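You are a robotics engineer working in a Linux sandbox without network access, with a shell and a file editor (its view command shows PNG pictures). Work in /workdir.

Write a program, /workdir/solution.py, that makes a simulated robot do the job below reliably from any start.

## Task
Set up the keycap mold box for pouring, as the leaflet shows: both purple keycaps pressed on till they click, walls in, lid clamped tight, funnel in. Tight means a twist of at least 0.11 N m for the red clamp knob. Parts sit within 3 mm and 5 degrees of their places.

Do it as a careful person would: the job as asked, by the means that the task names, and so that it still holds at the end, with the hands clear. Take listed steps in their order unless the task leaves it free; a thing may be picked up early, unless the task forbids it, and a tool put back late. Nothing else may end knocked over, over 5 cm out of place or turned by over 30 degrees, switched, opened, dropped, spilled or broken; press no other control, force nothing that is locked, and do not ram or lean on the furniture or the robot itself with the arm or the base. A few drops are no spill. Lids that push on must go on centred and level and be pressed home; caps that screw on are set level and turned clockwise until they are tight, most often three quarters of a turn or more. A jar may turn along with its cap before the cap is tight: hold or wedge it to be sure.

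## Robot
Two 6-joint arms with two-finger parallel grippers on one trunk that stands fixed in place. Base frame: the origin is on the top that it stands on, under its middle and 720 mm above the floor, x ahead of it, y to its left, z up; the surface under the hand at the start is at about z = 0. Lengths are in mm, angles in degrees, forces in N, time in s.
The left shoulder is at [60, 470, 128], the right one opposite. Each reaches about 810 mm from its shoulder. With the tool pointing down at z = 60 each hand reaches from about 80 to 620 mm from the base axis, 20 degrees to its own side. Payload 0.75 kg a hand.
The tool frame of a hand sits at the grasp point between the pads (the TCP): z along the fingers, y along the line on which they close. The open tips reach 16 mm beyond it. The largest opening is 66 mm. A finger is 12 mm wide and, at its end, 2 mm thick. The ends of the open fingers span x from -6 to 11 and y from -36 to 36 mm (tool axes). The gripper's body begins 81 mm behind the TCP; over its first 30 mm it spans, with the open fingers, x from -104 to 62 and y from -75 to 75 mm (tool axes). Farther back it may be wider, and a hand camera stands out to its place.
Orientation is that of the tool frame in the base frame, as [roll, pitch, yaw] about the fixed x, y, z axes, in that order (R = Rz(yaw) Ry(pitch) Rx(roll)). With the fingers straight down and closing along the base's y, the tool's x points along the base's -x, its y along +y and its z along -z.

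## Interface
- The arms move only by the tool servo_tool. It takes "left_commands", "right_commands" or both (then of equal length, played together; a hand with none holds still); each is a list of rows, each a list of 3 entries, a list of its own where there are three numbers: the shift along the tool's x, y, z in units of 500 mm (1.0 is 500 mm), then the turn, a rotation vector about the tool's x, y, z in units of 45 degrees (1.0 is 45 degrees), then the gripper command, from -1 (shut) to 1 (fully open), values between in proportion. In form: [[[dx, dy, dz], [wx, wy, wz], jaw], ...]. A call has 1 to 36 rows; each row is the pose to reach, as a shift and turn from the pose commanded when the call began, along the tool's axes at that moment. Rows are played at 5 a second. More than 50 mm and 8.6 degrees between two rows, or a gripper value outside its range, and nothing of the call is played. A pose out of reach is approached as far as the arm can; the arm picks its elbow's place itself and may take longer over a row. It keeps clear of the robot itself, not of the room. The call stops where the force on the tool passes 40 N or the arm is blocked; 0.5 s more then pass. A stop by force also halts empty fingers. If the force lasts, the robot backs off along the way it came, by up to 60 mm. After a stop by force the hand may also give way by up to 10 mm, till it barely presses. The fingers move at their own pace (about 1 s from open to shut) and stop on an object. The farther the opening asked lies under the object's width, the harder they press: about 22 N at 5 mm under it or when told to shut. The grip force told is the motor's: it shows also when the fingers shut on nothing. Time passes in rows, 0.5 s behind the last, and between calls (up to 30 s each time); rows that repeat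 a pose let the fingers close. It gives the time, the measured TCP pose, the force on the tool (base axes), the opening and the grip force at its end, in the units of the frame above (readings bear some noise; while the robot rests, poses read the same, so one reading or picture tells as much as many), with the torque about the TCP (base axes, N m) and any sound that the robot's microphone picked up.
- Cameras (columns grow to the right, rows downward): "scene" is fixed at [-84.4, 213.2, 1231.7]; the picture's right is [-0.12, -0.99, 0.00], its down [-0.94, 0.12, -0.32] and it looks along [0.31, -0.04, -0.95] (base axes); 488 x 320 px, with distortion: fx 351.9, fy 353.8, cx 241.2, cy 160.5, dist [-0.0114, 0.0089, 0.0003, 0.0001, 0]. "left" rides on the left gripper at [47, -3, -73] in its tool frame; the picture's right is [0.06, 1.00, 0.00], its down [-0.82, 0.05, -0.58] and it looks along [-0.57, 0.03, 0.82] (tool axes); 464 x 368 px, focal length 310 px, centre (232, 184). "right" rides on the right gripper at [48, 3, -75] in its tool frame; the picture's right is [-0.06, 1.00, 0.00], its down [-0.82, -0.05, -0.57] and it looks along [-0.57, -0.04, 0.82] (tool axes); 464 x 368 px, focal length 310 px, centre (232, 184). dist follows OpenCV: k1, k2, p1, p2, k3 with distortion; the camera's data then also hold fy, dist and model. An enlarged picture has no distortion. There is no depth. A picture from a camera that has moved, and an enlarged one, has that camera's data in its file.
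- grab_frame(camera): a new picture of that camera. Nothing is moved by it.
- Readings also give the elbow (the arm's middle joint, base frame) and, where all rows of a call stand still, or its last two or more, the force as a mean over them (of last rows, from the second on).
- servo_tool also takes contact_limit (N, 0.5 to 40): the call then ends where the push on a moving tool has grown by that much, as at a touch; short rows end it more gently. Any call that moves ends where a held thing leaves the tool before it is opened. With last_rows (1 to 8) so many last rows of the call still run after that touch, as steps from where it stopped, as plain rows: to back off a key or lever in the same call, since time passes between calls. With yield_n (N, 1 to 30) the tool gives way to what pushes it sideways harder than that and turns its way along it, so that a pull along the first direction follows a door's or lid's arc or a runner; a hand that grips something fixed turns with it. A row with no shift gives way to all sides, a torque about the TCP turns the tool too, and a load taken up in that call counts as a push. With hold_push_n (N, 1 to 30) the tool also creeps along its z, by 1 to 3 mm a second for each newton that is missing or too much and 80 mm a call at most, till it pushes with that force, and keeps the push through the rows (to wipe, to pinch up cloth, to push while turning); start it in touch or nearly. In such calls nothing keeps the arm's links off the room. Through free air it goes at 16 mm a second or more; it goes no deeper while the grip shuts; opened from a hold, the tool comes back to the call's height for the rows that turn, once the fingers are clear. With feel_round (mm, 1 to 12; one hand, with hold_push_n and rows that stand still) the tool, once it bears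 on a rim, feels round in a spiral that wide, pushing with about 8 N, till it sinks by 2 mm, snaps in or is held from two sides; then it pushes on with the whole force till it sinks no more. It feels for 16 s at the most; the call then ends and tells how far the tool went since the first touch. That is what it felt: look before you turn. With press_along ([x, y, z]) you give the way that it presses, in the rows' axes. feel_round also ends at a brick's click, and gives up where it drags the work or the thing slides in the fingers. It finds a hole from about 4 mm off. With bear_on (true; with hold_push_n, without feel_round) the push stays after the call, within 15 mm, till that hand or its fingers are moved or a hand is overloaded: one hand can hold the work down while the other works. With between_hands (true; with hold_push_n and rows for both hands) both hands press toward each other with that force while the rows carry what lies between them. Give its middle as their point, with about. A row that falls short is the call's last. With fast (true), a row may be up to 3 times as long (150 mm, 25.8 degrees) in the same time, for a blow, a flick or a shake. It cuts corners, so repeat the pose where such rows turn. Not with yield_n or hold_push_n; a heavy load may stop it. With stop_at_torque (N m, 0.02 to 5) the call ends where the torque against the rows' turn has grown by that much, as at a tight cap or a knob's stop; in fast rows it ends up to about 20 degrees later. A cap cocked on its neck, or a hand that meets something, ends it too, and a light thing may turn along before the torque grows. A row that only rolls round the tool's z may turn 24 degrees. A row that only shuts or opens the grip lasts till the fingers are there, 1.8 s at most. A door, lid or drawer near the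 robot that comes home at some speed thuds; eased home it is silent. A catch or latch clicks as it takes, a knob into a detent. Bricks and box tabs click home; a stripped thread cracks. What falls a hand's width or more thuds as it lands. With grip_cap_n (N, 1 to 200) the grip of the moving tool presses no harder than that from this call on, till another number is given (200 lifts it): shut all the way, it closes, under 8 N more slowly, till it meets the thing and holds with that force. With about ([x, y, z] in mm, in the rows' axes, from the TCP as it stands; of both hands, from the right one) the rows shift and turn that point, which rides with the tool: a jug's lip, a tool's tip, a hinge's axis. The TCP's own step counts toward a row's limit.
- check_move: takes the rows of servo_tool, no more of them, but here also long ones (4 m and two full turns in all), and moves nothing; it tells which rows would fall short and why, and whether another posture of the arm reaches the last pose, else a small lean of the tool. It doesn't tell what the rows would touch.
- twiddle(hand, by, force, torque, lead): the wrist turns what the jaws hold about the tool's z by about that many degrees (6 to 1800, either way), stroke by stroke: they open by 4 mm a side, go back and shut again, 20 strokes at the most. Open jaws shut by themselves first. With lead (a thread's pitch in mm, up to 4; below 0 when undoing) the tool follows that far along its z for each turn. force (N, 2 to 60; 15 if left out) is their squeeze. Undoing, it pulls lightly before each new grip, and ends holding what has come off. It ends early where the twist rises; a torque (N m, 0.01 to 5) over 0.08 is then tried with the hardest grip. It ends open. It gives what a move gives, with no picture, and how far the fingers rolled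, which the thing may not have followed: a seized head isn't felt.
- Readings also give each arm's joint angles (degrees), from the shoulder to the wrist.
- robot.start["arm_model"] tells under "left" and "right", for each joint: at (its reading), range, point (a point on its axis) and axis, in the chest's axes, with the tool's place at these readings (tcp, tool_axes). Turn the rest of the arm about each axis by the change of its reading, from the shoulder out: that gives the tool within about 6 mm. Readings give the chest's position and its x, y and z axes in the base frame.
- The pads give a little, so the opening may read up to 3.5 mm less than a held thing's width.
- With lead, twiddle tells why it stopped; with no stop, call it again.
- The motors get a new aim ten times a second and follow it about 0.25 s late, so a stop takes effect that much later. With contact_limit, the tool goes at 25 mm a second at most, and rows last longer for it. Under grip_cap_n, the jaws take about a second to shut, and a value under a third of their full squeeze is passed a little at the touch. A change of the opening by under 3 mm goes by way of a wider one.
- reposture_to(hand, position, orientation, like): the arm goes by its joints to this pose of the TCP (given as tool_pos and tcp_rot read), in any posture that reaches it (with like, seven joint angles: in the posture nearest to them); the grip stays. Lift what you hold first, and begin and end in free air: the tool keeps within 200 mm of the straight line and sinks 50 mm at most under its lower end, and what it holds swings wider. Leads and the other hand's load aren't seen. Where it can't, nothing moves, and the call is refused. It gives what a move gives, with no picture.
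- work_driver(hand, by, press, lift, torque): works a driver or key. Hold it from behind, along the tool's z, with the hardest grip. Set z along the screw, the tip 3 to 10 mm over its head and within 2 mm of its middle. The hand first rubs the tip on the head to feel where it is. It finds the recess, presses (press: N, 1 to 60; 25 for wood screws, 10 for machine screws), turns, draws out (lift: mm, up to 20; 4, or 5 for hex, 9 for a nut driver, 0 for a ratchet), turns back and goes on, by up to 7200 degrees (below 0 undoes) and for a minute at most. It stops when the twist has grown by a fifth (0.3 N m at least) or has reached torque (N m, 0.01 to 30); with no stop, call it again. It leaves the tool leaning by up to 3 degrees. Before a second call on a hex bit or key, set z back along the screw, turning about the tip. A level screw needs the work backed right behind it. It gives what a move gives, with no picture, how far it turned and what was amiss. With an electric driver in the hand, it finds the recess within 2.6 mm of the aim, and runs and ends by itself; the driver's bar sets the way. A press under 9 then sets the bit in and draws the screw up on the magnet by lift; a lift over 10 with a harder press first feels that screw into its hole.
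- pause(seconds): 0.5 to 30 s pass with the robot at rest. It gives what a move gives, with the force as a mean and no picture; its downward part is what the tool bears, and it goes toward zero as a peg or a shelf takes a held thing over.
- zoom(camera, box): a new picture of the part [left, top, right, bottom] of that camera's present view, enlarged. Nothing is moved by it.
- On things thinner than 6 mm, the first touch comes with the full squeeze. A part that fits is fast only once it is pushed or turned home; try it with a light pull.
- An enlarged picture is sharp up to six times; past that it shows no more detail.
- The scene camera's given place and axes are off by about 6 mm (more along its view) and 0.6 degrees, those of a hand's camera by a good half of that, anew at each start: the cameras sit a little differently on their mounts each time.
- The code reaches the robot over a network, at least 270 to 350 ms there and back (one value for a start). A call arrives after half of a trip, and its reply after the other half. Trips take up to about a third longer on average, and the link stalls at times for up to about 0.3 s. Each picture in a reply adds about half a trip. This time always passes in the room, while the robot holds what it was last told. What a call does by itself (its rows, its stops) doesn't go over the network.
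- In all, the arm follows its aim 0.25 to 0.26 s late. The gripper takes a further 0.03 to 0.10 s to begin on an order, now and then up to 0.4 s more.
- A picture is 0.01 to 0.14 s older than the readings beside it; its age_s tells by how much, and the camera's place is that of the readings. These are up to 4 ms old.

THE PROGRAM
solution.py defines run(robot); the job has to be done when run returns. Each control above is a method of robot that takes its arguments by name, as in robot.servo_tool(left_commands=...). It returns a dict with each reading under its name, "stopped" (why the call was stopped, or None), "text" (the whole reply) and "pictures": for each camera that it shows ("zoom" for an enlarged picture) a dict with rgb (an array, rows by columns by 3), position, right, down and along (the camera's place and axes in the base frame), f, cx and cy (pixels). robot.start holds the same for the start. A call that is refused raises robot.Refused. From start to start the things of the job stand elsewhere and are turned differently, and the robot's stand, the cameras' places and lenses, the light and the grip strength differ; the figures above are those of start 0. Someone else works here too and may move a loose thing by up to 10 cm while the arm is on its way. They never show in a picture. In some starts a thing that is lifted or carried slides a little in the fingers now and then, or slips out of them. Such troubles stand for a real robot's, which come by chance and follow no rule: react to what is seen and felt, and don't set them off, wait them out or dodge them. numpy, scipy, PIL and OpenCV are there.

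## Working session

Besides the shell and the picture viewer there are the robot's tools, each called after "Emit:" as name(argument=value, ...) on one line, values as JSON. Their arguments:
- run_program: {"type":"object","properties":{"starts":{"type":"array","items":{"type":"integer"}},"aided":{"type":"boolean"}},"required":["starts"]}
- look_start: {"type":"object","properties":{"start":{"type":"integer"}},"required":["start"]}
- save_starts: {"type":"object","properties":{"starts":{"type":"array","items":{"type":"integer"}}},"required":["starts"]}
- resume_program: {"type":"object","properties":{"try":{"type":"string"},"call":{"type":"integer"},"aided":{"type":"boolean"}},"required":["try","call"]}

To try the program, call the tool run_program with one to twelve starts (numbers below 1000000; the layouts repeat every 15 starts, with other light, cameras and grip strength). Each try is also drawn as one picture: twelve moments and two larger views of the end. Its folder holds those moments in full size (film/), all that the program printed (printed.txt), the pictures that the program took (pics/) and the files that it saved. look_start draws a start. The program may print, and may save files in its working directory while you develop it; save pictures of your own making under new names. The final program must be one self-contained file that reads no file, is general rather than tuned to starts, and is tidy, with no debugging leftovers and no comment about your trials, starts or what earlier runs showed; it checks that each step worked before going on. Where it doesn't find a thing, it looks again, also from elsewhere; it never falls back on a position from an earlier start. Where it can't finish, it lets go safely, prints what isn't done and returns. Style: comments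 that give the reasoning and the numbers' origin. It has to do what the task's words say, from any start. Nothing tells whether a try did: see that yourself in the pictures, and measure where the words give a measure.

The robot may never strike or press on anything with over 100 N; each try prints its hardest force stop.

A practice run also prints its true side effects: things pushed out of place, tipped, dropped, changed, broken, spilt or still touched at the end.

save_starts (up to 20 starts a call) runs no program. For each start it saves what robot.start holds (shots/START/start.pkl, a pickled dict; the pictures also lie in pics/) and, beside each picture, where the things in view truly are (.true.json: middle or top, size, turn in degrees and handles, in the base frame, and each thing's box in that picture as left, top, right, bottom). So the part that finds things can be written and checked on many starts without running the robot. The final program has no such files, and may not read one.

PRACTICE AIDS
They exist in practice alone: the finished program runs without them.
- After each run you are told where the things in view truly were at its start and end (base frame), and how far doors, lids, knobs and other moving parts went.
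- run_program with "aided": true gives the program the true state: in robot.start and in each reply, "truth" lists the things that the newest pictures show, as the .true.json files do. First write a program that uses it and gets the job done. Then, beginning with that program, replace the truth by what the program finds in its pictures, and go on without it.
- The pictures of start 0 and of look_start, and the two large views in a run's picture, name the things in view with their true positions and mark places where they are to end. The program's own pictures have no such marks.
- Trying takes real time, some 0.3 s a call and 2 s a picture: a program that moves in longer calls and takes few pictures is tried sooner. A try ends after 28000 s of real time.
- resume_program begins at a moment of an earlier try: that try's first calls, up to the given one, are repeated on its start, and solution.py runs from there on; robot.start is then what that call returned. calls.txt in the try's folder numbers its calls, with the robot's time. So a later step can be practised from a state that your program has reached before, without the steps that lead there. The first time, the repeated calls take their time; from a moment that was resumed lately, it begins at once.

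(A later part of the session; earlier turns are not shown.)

```bash
cd /workdir; cat dev/sheet.py | head -30; python3 dev/sheet.py 036_start4011 20-29 45-47 51 53 55; grep -n "def knob_shape" -A14 dev/p3_models.py; grep -n "THREAD\|KNOB_HEIGHT" dev/p3_models.py
```

```text
import sys,cv2,glob,numpy as np
run=glob.glob('/workdir/runs/'+sys.argv[1])[0]; cols=3; ims=[]
for a in sys.argv[2:]:
    if a.startswith('c'): cols=int(a[1:]); continue
    lo,hi=(a.split('-')+[a])[:2]
    for k in range(int(lo),int(hi)+1):
        im=cv2.imread(f'{run}/v{k:03d}.jpg')
        if im is not None: ims.append(im)
w=min(696,1500//cols); h=w*368//464; ims=[cv2.resize(i,(w,h),interpolation=cv2.INTER_AREA) for i in ims]
while len(ims)%cols: ims.append(ims[0]*0)
cv2.imwrite('/workdir/pics/sheet.png',np.vstack([np.hstack(ims[i:i+cols]) for i in range(0,len(ims),cols)]))
63:def knob_shape():
64-    s = Shape(0.6, rough=0.5)       # its side is fluted
65-    for radius, low, high in ((9.1, 0, 3.55), (12.55, 3.55, 13.8)):     # its collar and its body
66-        s.lathe([(radius, low), (radius, high)])
67-        s.ring(radius, low, (1, 0), (0, -1))
68-    s.ring(12.3, 13.8, (1, 0), (0, 1))
69-    s.ring(3.3, 13.8, (0, 1), (-1, 0))
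70-    s.ring(3.3, 0, (0, -1), (-1, 0))
71-    return s
72-
73-
74-def knob_room():
75-    """All that a knob takes up on its way down the thread, without edges."""
76-    s = Shape()
77-    s.solid(np.vstack([knob_shape().corners + height * EZ for height in (0, THREAD)]))
8:WALL_HEIGHT, LID_THICKNESS, KNOB_HEIGHT, FUNNEL_HEIGHT, SPOUT = 34.0, 6.0, 14.0, 42.0, 12.0
9:THREAD = 5.85       # a knob slips over its stud till it is this far above the lid; the pitch is 1 mm
77:    s.solid(np.vstack([knob_shape().corners + height * EZ for height in (0, THREAD)]))
```

View /workdir/pics/sheet.png

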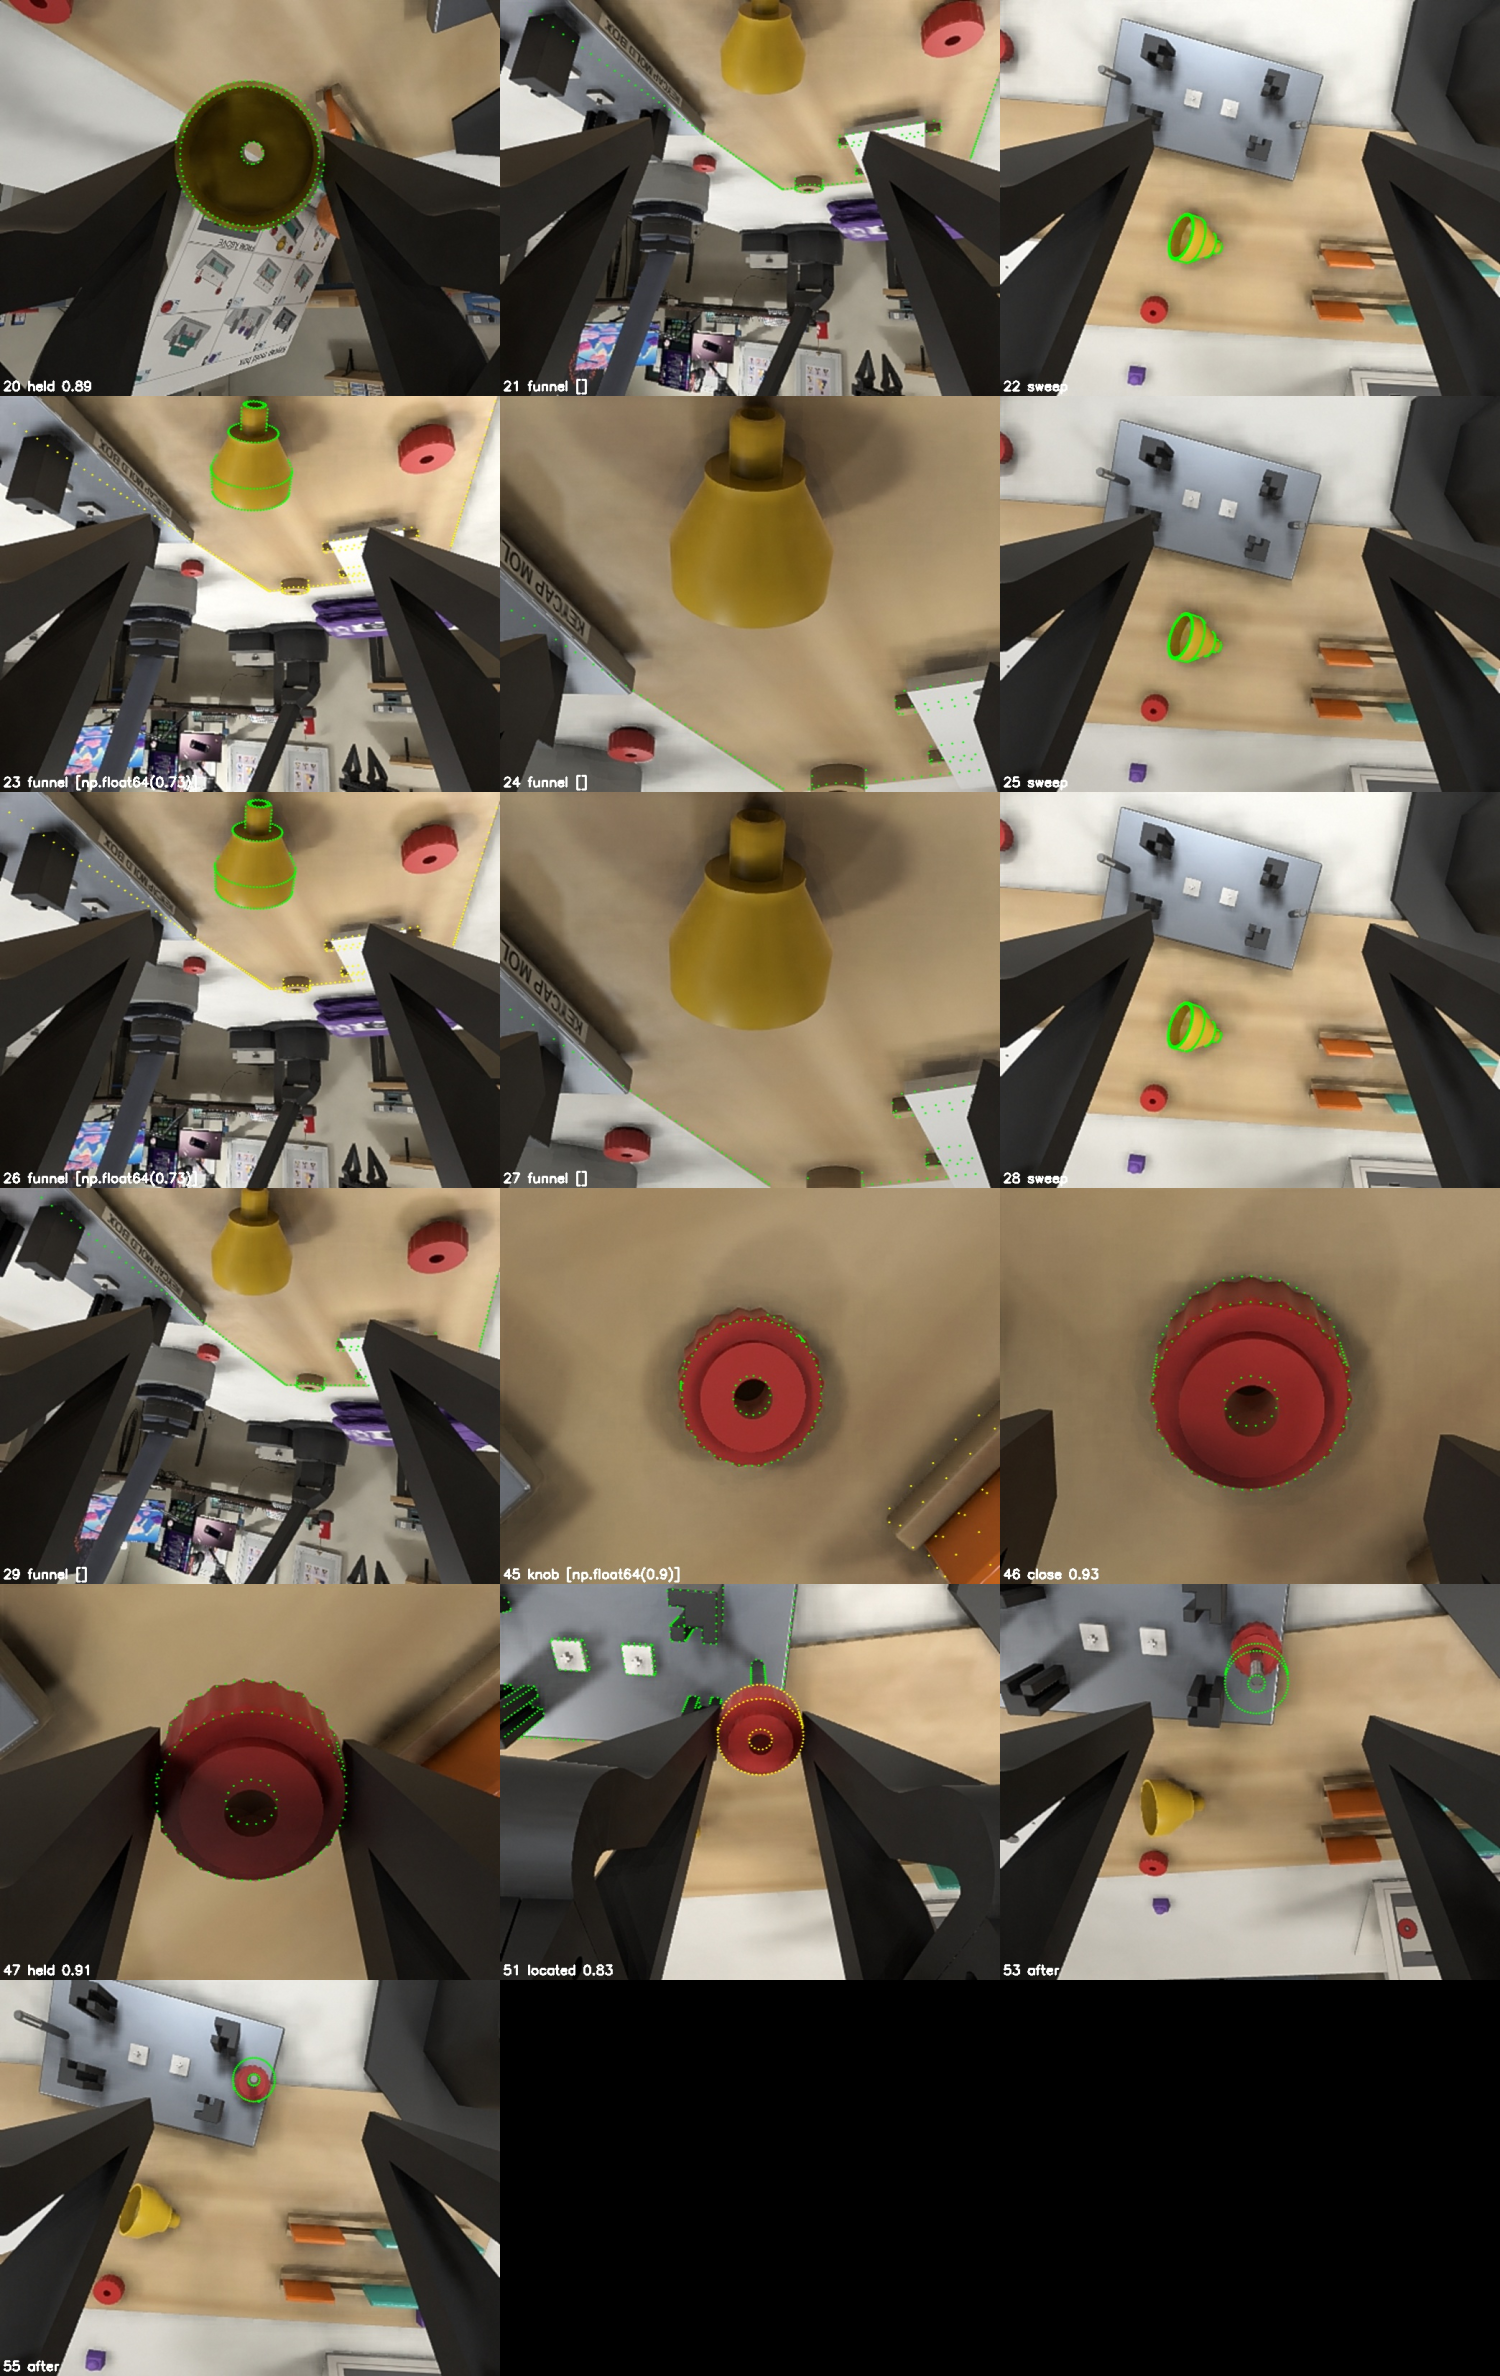

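```bash
cd /workdir/dev; cat p4b_find.py; cat p4_fit.py
```

```text
# ======================================================================================
# Finding things whose place isn't known
# ======================================================================================


def edge_maps(picture, blur):
    """For eight directions, where the picture has a clear edge across that direction, give or take `blur` px."""
    image = cv2.GaussianBlur(picture.smooth, (0, 0), max(0.25 * blur, 0.3))
    dx, dy = (cv2.Sobel(image, cv2.CV_32F, a, 1 - a, scale=1 / 8) for a in (1, 0))
    xx, xy, yy = (dx * dx).sum(2), (dx * dy).sum(2), (dy * dy).sum(2)
    direction = 0.5 * np.arctan2(2 * xy, xx - yy)
    contrast = np.sqrt(xx + yy) / (25 + image.mean(2)) * np.hypot(1, 0.3 * blur)
    merit = np.clip((contrast - 0.008) / 0.04, 0, 1)
    merit[cv2.dilate(picture.silhouette(picture.blockers).astype(np.uint8), np.ones((9, 9))) > 0] = 0
    size = 2 * int(0.6 * blur) + 1
    maps = []
    for k in range(8):
        near = cv2.dilate(merit * np.cos(direction - np.float32(k * np.pi / 8)) ** 16, np.ones((size, size)))
        near = cv2.GaussianBlur(near, (0, 0), 0.4 * blur)
        # In a cluttered part of the picture there are edges everywhere, so they tell less.
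        maps.append(near - 0.6 * cv2.blur(near, (6 * size + 1,) * 2))
    return np.pad(np.array(maps), ((0, 0), (1, 1), (1, 1)))


def search(shape, picture, around, span, turns, step, others=(), tries=5):
    """Find a shape that stands up to `span` (x, y) from a pose, turned by one of `turns` about the vertical."""
    centre = around[:3, 3]
    grid = np.array([(x, y, 0) for x in np.arange(-span[0], span[0] + 1, step)
                     for y in np.arange(-span[1], span[1] + 1, step)])
    maps = edge_maps(picture, max(step * picture.scale(centre), 2.0))
    moved = (grid @ picture.camera[:3, :3]).astype(np.float32)
    guesses = []
    for degrees in turns:
        T = nudge(around, np.r_[0, 0, 0, 0, 0, np.radians(degrees)])
        eye = apply(inv(T), picture.eye)
        places, tangents, outs, _, rim, _ = shape.outline(eye)
        keep = np.flatnonzero(~shape.hides(places + 0.05 * outs, eye) & (rim | (rim.mean() < 0.2)))
        keep = keep[::1 + len(keep) // 130]
        points = apply(T, places[keep])
        along = picture.project(apply(T, places[keep] + tangents[keep])) - picture.project(points)
        bins = np.round(np.arctan2(along[:, 0], -along[:, 1]) * 8 / np.pi).astype(int) % 8
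        c = apply(inv(picture.camera), points).astype(np.float32)[None] + moved[:, None]
        pixels = c[..., :2] * (picture.f / np.maximum(c[..., 2:], 1)) + (picture.centre + 1.5).astype(np.float32)
        pixels = np.clip(pixels, 0, picture.size + 1).astype(np.int32)
        scores = maps[bins, pixels[..., 1], pixels[..., 0]].mean(1)
        guesses += [(scores[i], shift(*grid[i]) @ T) for i in np.argsort(-scores)[:20]]
    starts = []
    for _, T in sorted(guesses, key=lambda guess: -guess[0]):
        if len(starts) < tries and all(apart(T, other)[0] > 2.5 * step or apart(T, other)[1] > 12 for other in starts):
            starts.append(T)
    return best_of(fit(shape, T, picture, 1.5 * step, spread=(15, 15, 8, 3, 3, 6), others=others) for T in starts)


def track(shape, T, picture, others=()):
    """Find the mold or the lid near a pose, or as far from it as someone may have moved it.

    Slid along its length, either still scores up to 0.7 by its long edges, so only a high score ends the search.
    """
    best = fit(shape, T, picture, 7, (8, 8, 8, 5, 5, 6), others=others)
    for enough, span, turns, step in ((0.9, 30, range(-12, 13, 4), 3), (0.75, 130, range(-90, 90, 5), 5)):
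        if best.score < enough:
            best = best_of([best, search(shape, picture, T, (span, span), turns, step, others)])
    return best


def on_ray(kind, attitude, picture, pixel, level):
    """The pose of a part that rests in this attitude at a level, with its middle seen at a pixel."""
    T = kind.resting(attitude, level * EZ)
    return shift(*picture.on_level(pixel, apply(T, kind.middle)[2])[:2]) @ T


def match_blob(kind, picture, blob, level, others):
    """The fit of a part to a blob of its colour, scored by its edges and by how well it covers the blob."""
    rows, columns = np.nonzero(blob)
    size = int(kind.radius * picture.scale(picture.on_level((columns[0], rows[0]), level)))
    left, top, right, bottom = window = np.clip(
        [columns.min() - size, rows.min() - size, columns.max() + size, rows.max() + size], 0, np.tile(picture.size, 2))
    free = ~picture.silhouette(picture.blockers, window)
    blob = blob[top:bottom, left:right].astype(np.uint8)
    blob = cv2.morphologyEx(blob, cv2.MORPH_CLOSE, np.ones((1 + size // 2,) * 2)) > 0

    def covered(T):
        return picture.silhouette([(kind.shape, T)], window) & free

    def centre(mask):
        return np.argwhere(mask).sum(0)[::-1] / max(mask.sum(), 1) + (left, top)

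    def overlap(T):
        """Most parts stand upright, so other poses count a little less."""
        mask = covered(T)
        return (mask & blob).sum() / (mask | blob).sum() * np.interp(tilt(T), (8, 50), (1.0, 0.9))

    def centred(attitude):
        first = on_ray(kind, attitude, picture, centre(blob), level)
        return on_ray(kind, attitude, picture, 2 * centre(blob) - centre(covered(first)), level)

    starts = []
    resting = [kind.attitudes(rest, 15) for rest in kind.rests]
    # On the board's edge a small part leans by 20 to 30 degrees.
    leaning = [attitude @ turn(apply(turn(EZ, way), EX), 24) for attitude in resting[0] for way in range(0, 360, 45)]
    for attitudes in resting + [leaning]:
        starts += sorted(((overlap(T), T) for T in map(centred, attitudes)), key=lambda start: -start[0])[:4]
    most = max(share for share, _ in starts)
    fits = [fit(kind.shape, T, picture, 0.15 * kind.radius + 1.5, (10, 10, 4, 8, 8, 15), kind.paint, others)
            for share, T in starts if share >= 0.75 * most]
    return best_of(found._replace(score=found.score * overlap(found.pose)) for found in fits)


def spot(kind, picture, level_at, others=(), ignored=()):
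    """Find the parts of one kind by their colour and shape. Gives a list of fits.

    level_at tells how high a part seen at a pixel lies. What the `ignored` things cover is left out.
    """
    masked = cv2.dilate(picture.silhouette(ignored).astype(np.uint8), np.ones((7, 7))) > 0
    mask = (paint_score(picture.smooth, kind.paint) > 0.5) & ~picture.silhouette(picture.blockers) & ~masked
    mask = cv2.morphologyEx(mask.astype(np.uint8), cv2.MORPH_OPEN, np.ones((2, 2)))
    count, labels, boxes, centres = cv2.connectedComponentsWithStats(mask)
    found = []
    for label in range(1, count):
        _, _, width, height, area = boxes[label]
        size = kind.radius * picture.scale(picture.on_level(centres[label], 15))
        left, top, right, bottom = np.r_[centres[label] - 5 * size, centres[label] + 5 * size].clip(0).astype(int)
        # A part covers 1 to 3 times its radius squared, and comes twice at the most. Far more of its
        # colour round it is cloth or the like; a blob far too small is a speck or a glint.
        if (size > 4 and area > 0.15 * size ** 2 and mask[top:bottom, left:right].sum() < 7.5 * size ** 2
                and 0.6 * size < max(width, height) < 3.5 * size):
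            found.append(match_blob(kind, picture, labels == label, level_at(centres[label]), others))
    return found
# ======================================================================================
# Pictures, and fitting a shape's edges to them
# ======================================================================================


def colour_gains(data):
    """Factors for red, green and blue that take out a camera's colour cast, from a picture that shows the table.

    The table is the brightest of what is pale and not overexposed. The paints' hues hold where it is a little warm.
    """
    colours = data["rgb"][:, :, :3].reshape(-1, 3).astype(float)
    pale = colours[(colours.max(1) < 250) & (colours.min(1) > 0.68 * colours.max(1))]
    table = np.median(pale[pale.min(1) >= np.percentile(pale.min(1), 70)], axis=0)
    return np.clip(np.array([1.04, 1, 0.96]) * table[1] / table, 0.85, 1.15)


class Picture:
    """A picture with its camera's pose (x right, y down, z along the view) and lens."""

    def __init__(self, data, camera=None, gains=1.0):
        self.rgb = np.ascontiguousarray(data["rgb"][:, :, :3])
        self.f = float(data["f"])
        # The given centre counts from the picture's corner, array indices from a pixel's middle.
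        self.centre = np.array([data["cx"], data["cy"]], float) - 0.5
        self.size = np.array(self.rgb.shape[1::-1])
        self.camera = given_camera(data) if camera is None else camera
        self.arm = None                     # the arm whose camera took it
        self.blockers = []                  # (shape, pose) of the robot's parts that may stand in front
        self.smooth = cv2.GaussianBlur((self.rgb * gains).astype(np.float32), (0, 0), 0.8)

    @property
    def eye(self):
        return self.camera[:3, 3]

    def seen_from(self, frame):
        """The same picture, with its camera and blockers given in another frame."""
        other = copy.copy(self)
        other.camera = inv(frame) @ self.camera
        other.blockers = [(shape, inv(frame) @ T) for shape, T in self.blockers]
        return other

    def project(self, points):
        c = apply(inv(self.camera), points)
        return c[..., :2] / np.maximum(c[..., 2:], 1.0) * self.f + self.centre

    def ray(self, pixel):
        pixel = np.asarray(pixel, float)
        flat = (pixel - self.centre) / self.f
        return unit(np.concatenate([flat, np.ones_like(flat[..., :1])], -1)) @ self.camera[:3, :3].T

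    def on_level(self, pixel, z):
        """Where the ray through a pixel meets the height z."""
        ray = self.ray(pixel)
        return self.eye + ray * (z - self.eye[2]) / np.minimum(ray[..., 2:], -1e-3)

    def slide(self, T, z):
        """A pose shifted along the line of sight, which the picture hardly tells, to the height z."""
        return pose(T[:3, :3], self.on_level(self.project(T[:3, 3]), z))

    def scale(self, point):
        """Pixels per mm at a point."""
        return self.f / max((np.asarray(point) - self.eye) @ self.camera[:3, 2], 1.0)

    def shows(self, points, border=2, others=()):
        """Which points are inside the frame and not behind the fingers or the other things."""
        points = np.atleast_2d(points)
        pixels = self.project(points)
        seen = np.all((pixels > border) & (pixels < self.size - 1 - border), axis=1)
        for shape, T, margin in [(s, T, 0.7) for s, T in self.blockers] + [(s, T, 0.3) for s, T in others]:
            back = inv(T)
            seen[seen] = ~shape.hides(apply(back, points[seen]), apply(back, self.eye), margin)
        return seen

    def silhouette(self, things, window=None):
        """Which pixels the solids of these (shape, pose) cover, in a window (left, top, right, bottom)."""
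        left, top, right, bottom = (0, 0, *self.size) if window is None else window
        mask = np.zeros((bottom - top, right - left), np.uint8)
        for shape, T in things:
            for hull in shape.hulls:
                pixels = np.clip(self.project(apply(T, hull)) - (left, top), -3e4, 3e4)
                cv2.fillConvexPoly(mask, cv2.convexHull(np.round(8 * pixels).astype(np.int32)), 1, shift=3)
        return mask > 0

    def colours(self, pixels):
        xy = np.asarray(pixels, np.float32)
        flat = xy.reshape(len(xy), -1, 2)
        found = cv2.remap(self.smooth, flat, None, cv2.INTER_LINEAR, borderMode=cv2.BORDER_REPLICATE)
        return found.reshape(xy.shape[:-1] + (3,))


def given_camera(data):
    axes = np.c_[data["right"], data["down"], data["along"]]
    return pose(Rotation.from_matrix(axes).as_matrix(), data["position"])


Paint = collections.namedtuple("Paint", "hue span saturation")


def paint_score(colours, paint):
    """From 0 to 1, how well colours match a paint. Brightness is left out, as the light differs."""
    red, green, blue = np.moveaxis(np.asarray(colours, np.float32), -1, 0)
    high, low = np.maximum(np.maximum(red, green), blue), np.minimum(np.minimum(red, green), blue)
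    hue = np.degrees(np.arctan2(3 ** 0.5 * (green - blue), 2 * red - green - blue))
    return (np.clip(2 - np.abs(wrap(hue - paint.hue)) / paint.span, 0, 1)
            * np.clip(((high - low) / (high + 10) - paint.saturation) / 0.15 + 0.5, 0, 1))


Edges = collections.namedtuple("Edges", "places pixels across tones rim grazed")


def visible_edges(shape, T, picture, others=(), plain=False):
    """The shape's edge points that the picture shows, with their pixels and the outward way across them.

    On a thing of one plain colour, an edge with more of the thing behind it counts as an inner one.
    """
    eye = apply(inv(T), picture.eye)
    places, tangents, outs, tones, rim, grazed = shape.outline(eye)
    keep = picture.shows(apply(T, places), others=others)
    keep[keep] = ~shape.hides(places[keep] + 0.05 * outs[keep], eye)
    places, tangents, outs, tones, rim, grazed = (each[keep] for each in (places, tangents, outs, tones, rim, grazed))
    if plain:
        rim = rim & ~shape.hides(2 * (places + 0.6 * outs) - eye, eye)
    pixels = picture.project(apply(T, places))
    along = unit(picture.project(apply(T, places + 0.1 * tangents)) - pixels)
    across = np.c_[-along[:, 1], along[:, 0]]
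    outward = picture.project(apply(T, places + 0.1 * outs)) - pixels
    across *= np.where(np.sum(across * outward, 1) < 0, -1, 1)[:, None]
    return Edges(places, pixels, across, tones, rim, grazed)


def edge_candidates(picture, edges, reach, paint, count=4):
    """The clearest steps of colour on a line across each edge point: offsets (px) and merits."""
    _, pixels, across, tones, rim, grazed = edges
    reach = int(np.ceil(reach)) + 1
    offsets = np.arange(-reach - 1, reach + 2)
    along = np.c_[-across[:, 1], across[:, 0]]
    line = pixels[:, None] + offsets[None, :, None] * across[:, None]
    colours = sum(picture.colours(line + k * along[:, None]) for k in (-1.2, 0, 1.2)) / 3
    change = (colours[:, 2:] - colours[:, :-2]) / 2
    strength = np.linalg.norm(change, axis=2)
    # Steps are judged against the local brightness, so that black on dark grey counts too.
    contrast = strength / (25 + colours[:, 1:-1].mean(2))
    merit = np.clip((contrast - 0.012) / 0.08, 0, 1) ** 0.7
    merit *= np.where(change.sum(2) * tones[:, None] > 0, 0.15, 1.0)
    if paint is not None:
        # On the outline of a coloured part its colour has to end; a shadow's edge is no good. But
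        # the parts are glossy: at a grazing angle a face mirrors the bench and loses its colour.
        own = np.pad(paint_score(colours, paint), ((0, 0), (2, 2)), "edge")
        inside, outside = own[:, :-6], own[:, 6:]
        ends = np.maximum(2 * (inside - outside), 0.5 * grazed[:, None] * (1 - outside))
        merit *= np.clip(np.where(rim[:, None], ends, 0.6 * np.maximum(inside, outside)), 0.05, 1)
    left, middle, right = strength[:, :-2], strength[:, 1:-1], strength[:, 2:]
    merit = np.where((middle > left) & (middle >= right), merit[:, 1:-1], 0)
    exact = offsets[2:-2] + 0.5 * (left - right) / np.minimum(left - 2 * middle + right, -1e-6)
    best = np.argsort(-merit, axis=1)[:, :count]
    merit = np.take_along_axis(merit, best, 1)
    return np.where(merit > 0, np.take_along_axis(exact, best, 1), 1e3), merit


Fit = collections.namedtuple("Fit", "pose score count weight")


def best_of(fits):
    """The best fit. Of two that score alike, the one that explains more edges is the likelier."""
    return max(fits, key=lambda found: found.score * found.count ** 0.25)


def fit(shape, start, picture, reach, spread=(30, 30, 30, 20, 20, 20), paint=None, others=()):
    """Move a shape from `start` till its edges lie on those of the picture.

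    reach is how far off (mm) the edges may be at first. `spread` (mm and degrees, outer axes)
    tells how far the pose may be from `start`. The score is the share of edge points that found
    their edge, and `weight` is the inverse covariance of the pose.
    """
    T = start.copy()
    stiffness = np.diag(1 / np.r_[spread[:3], np.radians(spread[3:])] ** 2)
    scale = picture.scale(T[:3, 3])
    # An edge is found to about a pixel, but in an enlarged picture the shape's own errors show.
    tolerance = np.clip(shape.rough * scale, 1.3, 12 * shape.rough)
    last = max(2.5, tolerance)
    stages = [reach * scale * 0.55 ** k for k in range(12) if reach * scale * 0.55 ** k > last]
    for pixel_reach in np.minimum(stages + [last, last], 80):
        edges = visible_edges(shape, T, picture, others, paint is not None)
        places, pixels, across = edges[:3]
        if len(places) < 12:
            return Fit(T, 0.0, len(places), stiffness)
        offsets, merit = edge_candidates(picture, edges, pixel_reach, paint)
        # Neighbouring points err alike, so eight count as one. Inner edges are rounded and
        # shaded, so they count less than the outline.
        trust = np.where(edges.rim, 1.0, 0.4) / 8
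        for sigma in np.array([0.6, 0.5, 0.4, 0.3]) * pixel_reach:
            points = apply(T, places)
            now = picture.project(points)
            miss = offsets - np.sum((now - pixels) * across, 1)[:, None]
            belief = merit * np.exp(-0.5 * (miss / sigma) ** 2)
            belief /= belief.sum(1, keepdims=True) + 0.15
            depth = (points - picture.eye) @ picture.camera[:3, 2]
            flat = np.sum((now - picture.centre) * across, 1)
            slope = np.c_[picture.f * across, -flat] / depth[:, None] @ picture.camera[:3, :3].T
            J = np.c_[slope, np.cross(points - T[:3, 3], slope)]
            weight = stiffness + J.T @ (J * (trust * belief.sum(1))[:, None]) / sigma ** 2
            pull = stiffness @ difference(start, T) + J.T @ (trust * np.sum(belief * miss, 1)) / sigma ** 2
            T = nudge(T, np.linalg.solve(weight, pull))
    hits = np.any((np.abs(miss) < tolerance) & (merit > 0.15), axis=1)
    return Fit(T, float(trust @ hits / trust.sum()), len(places), weight)
```

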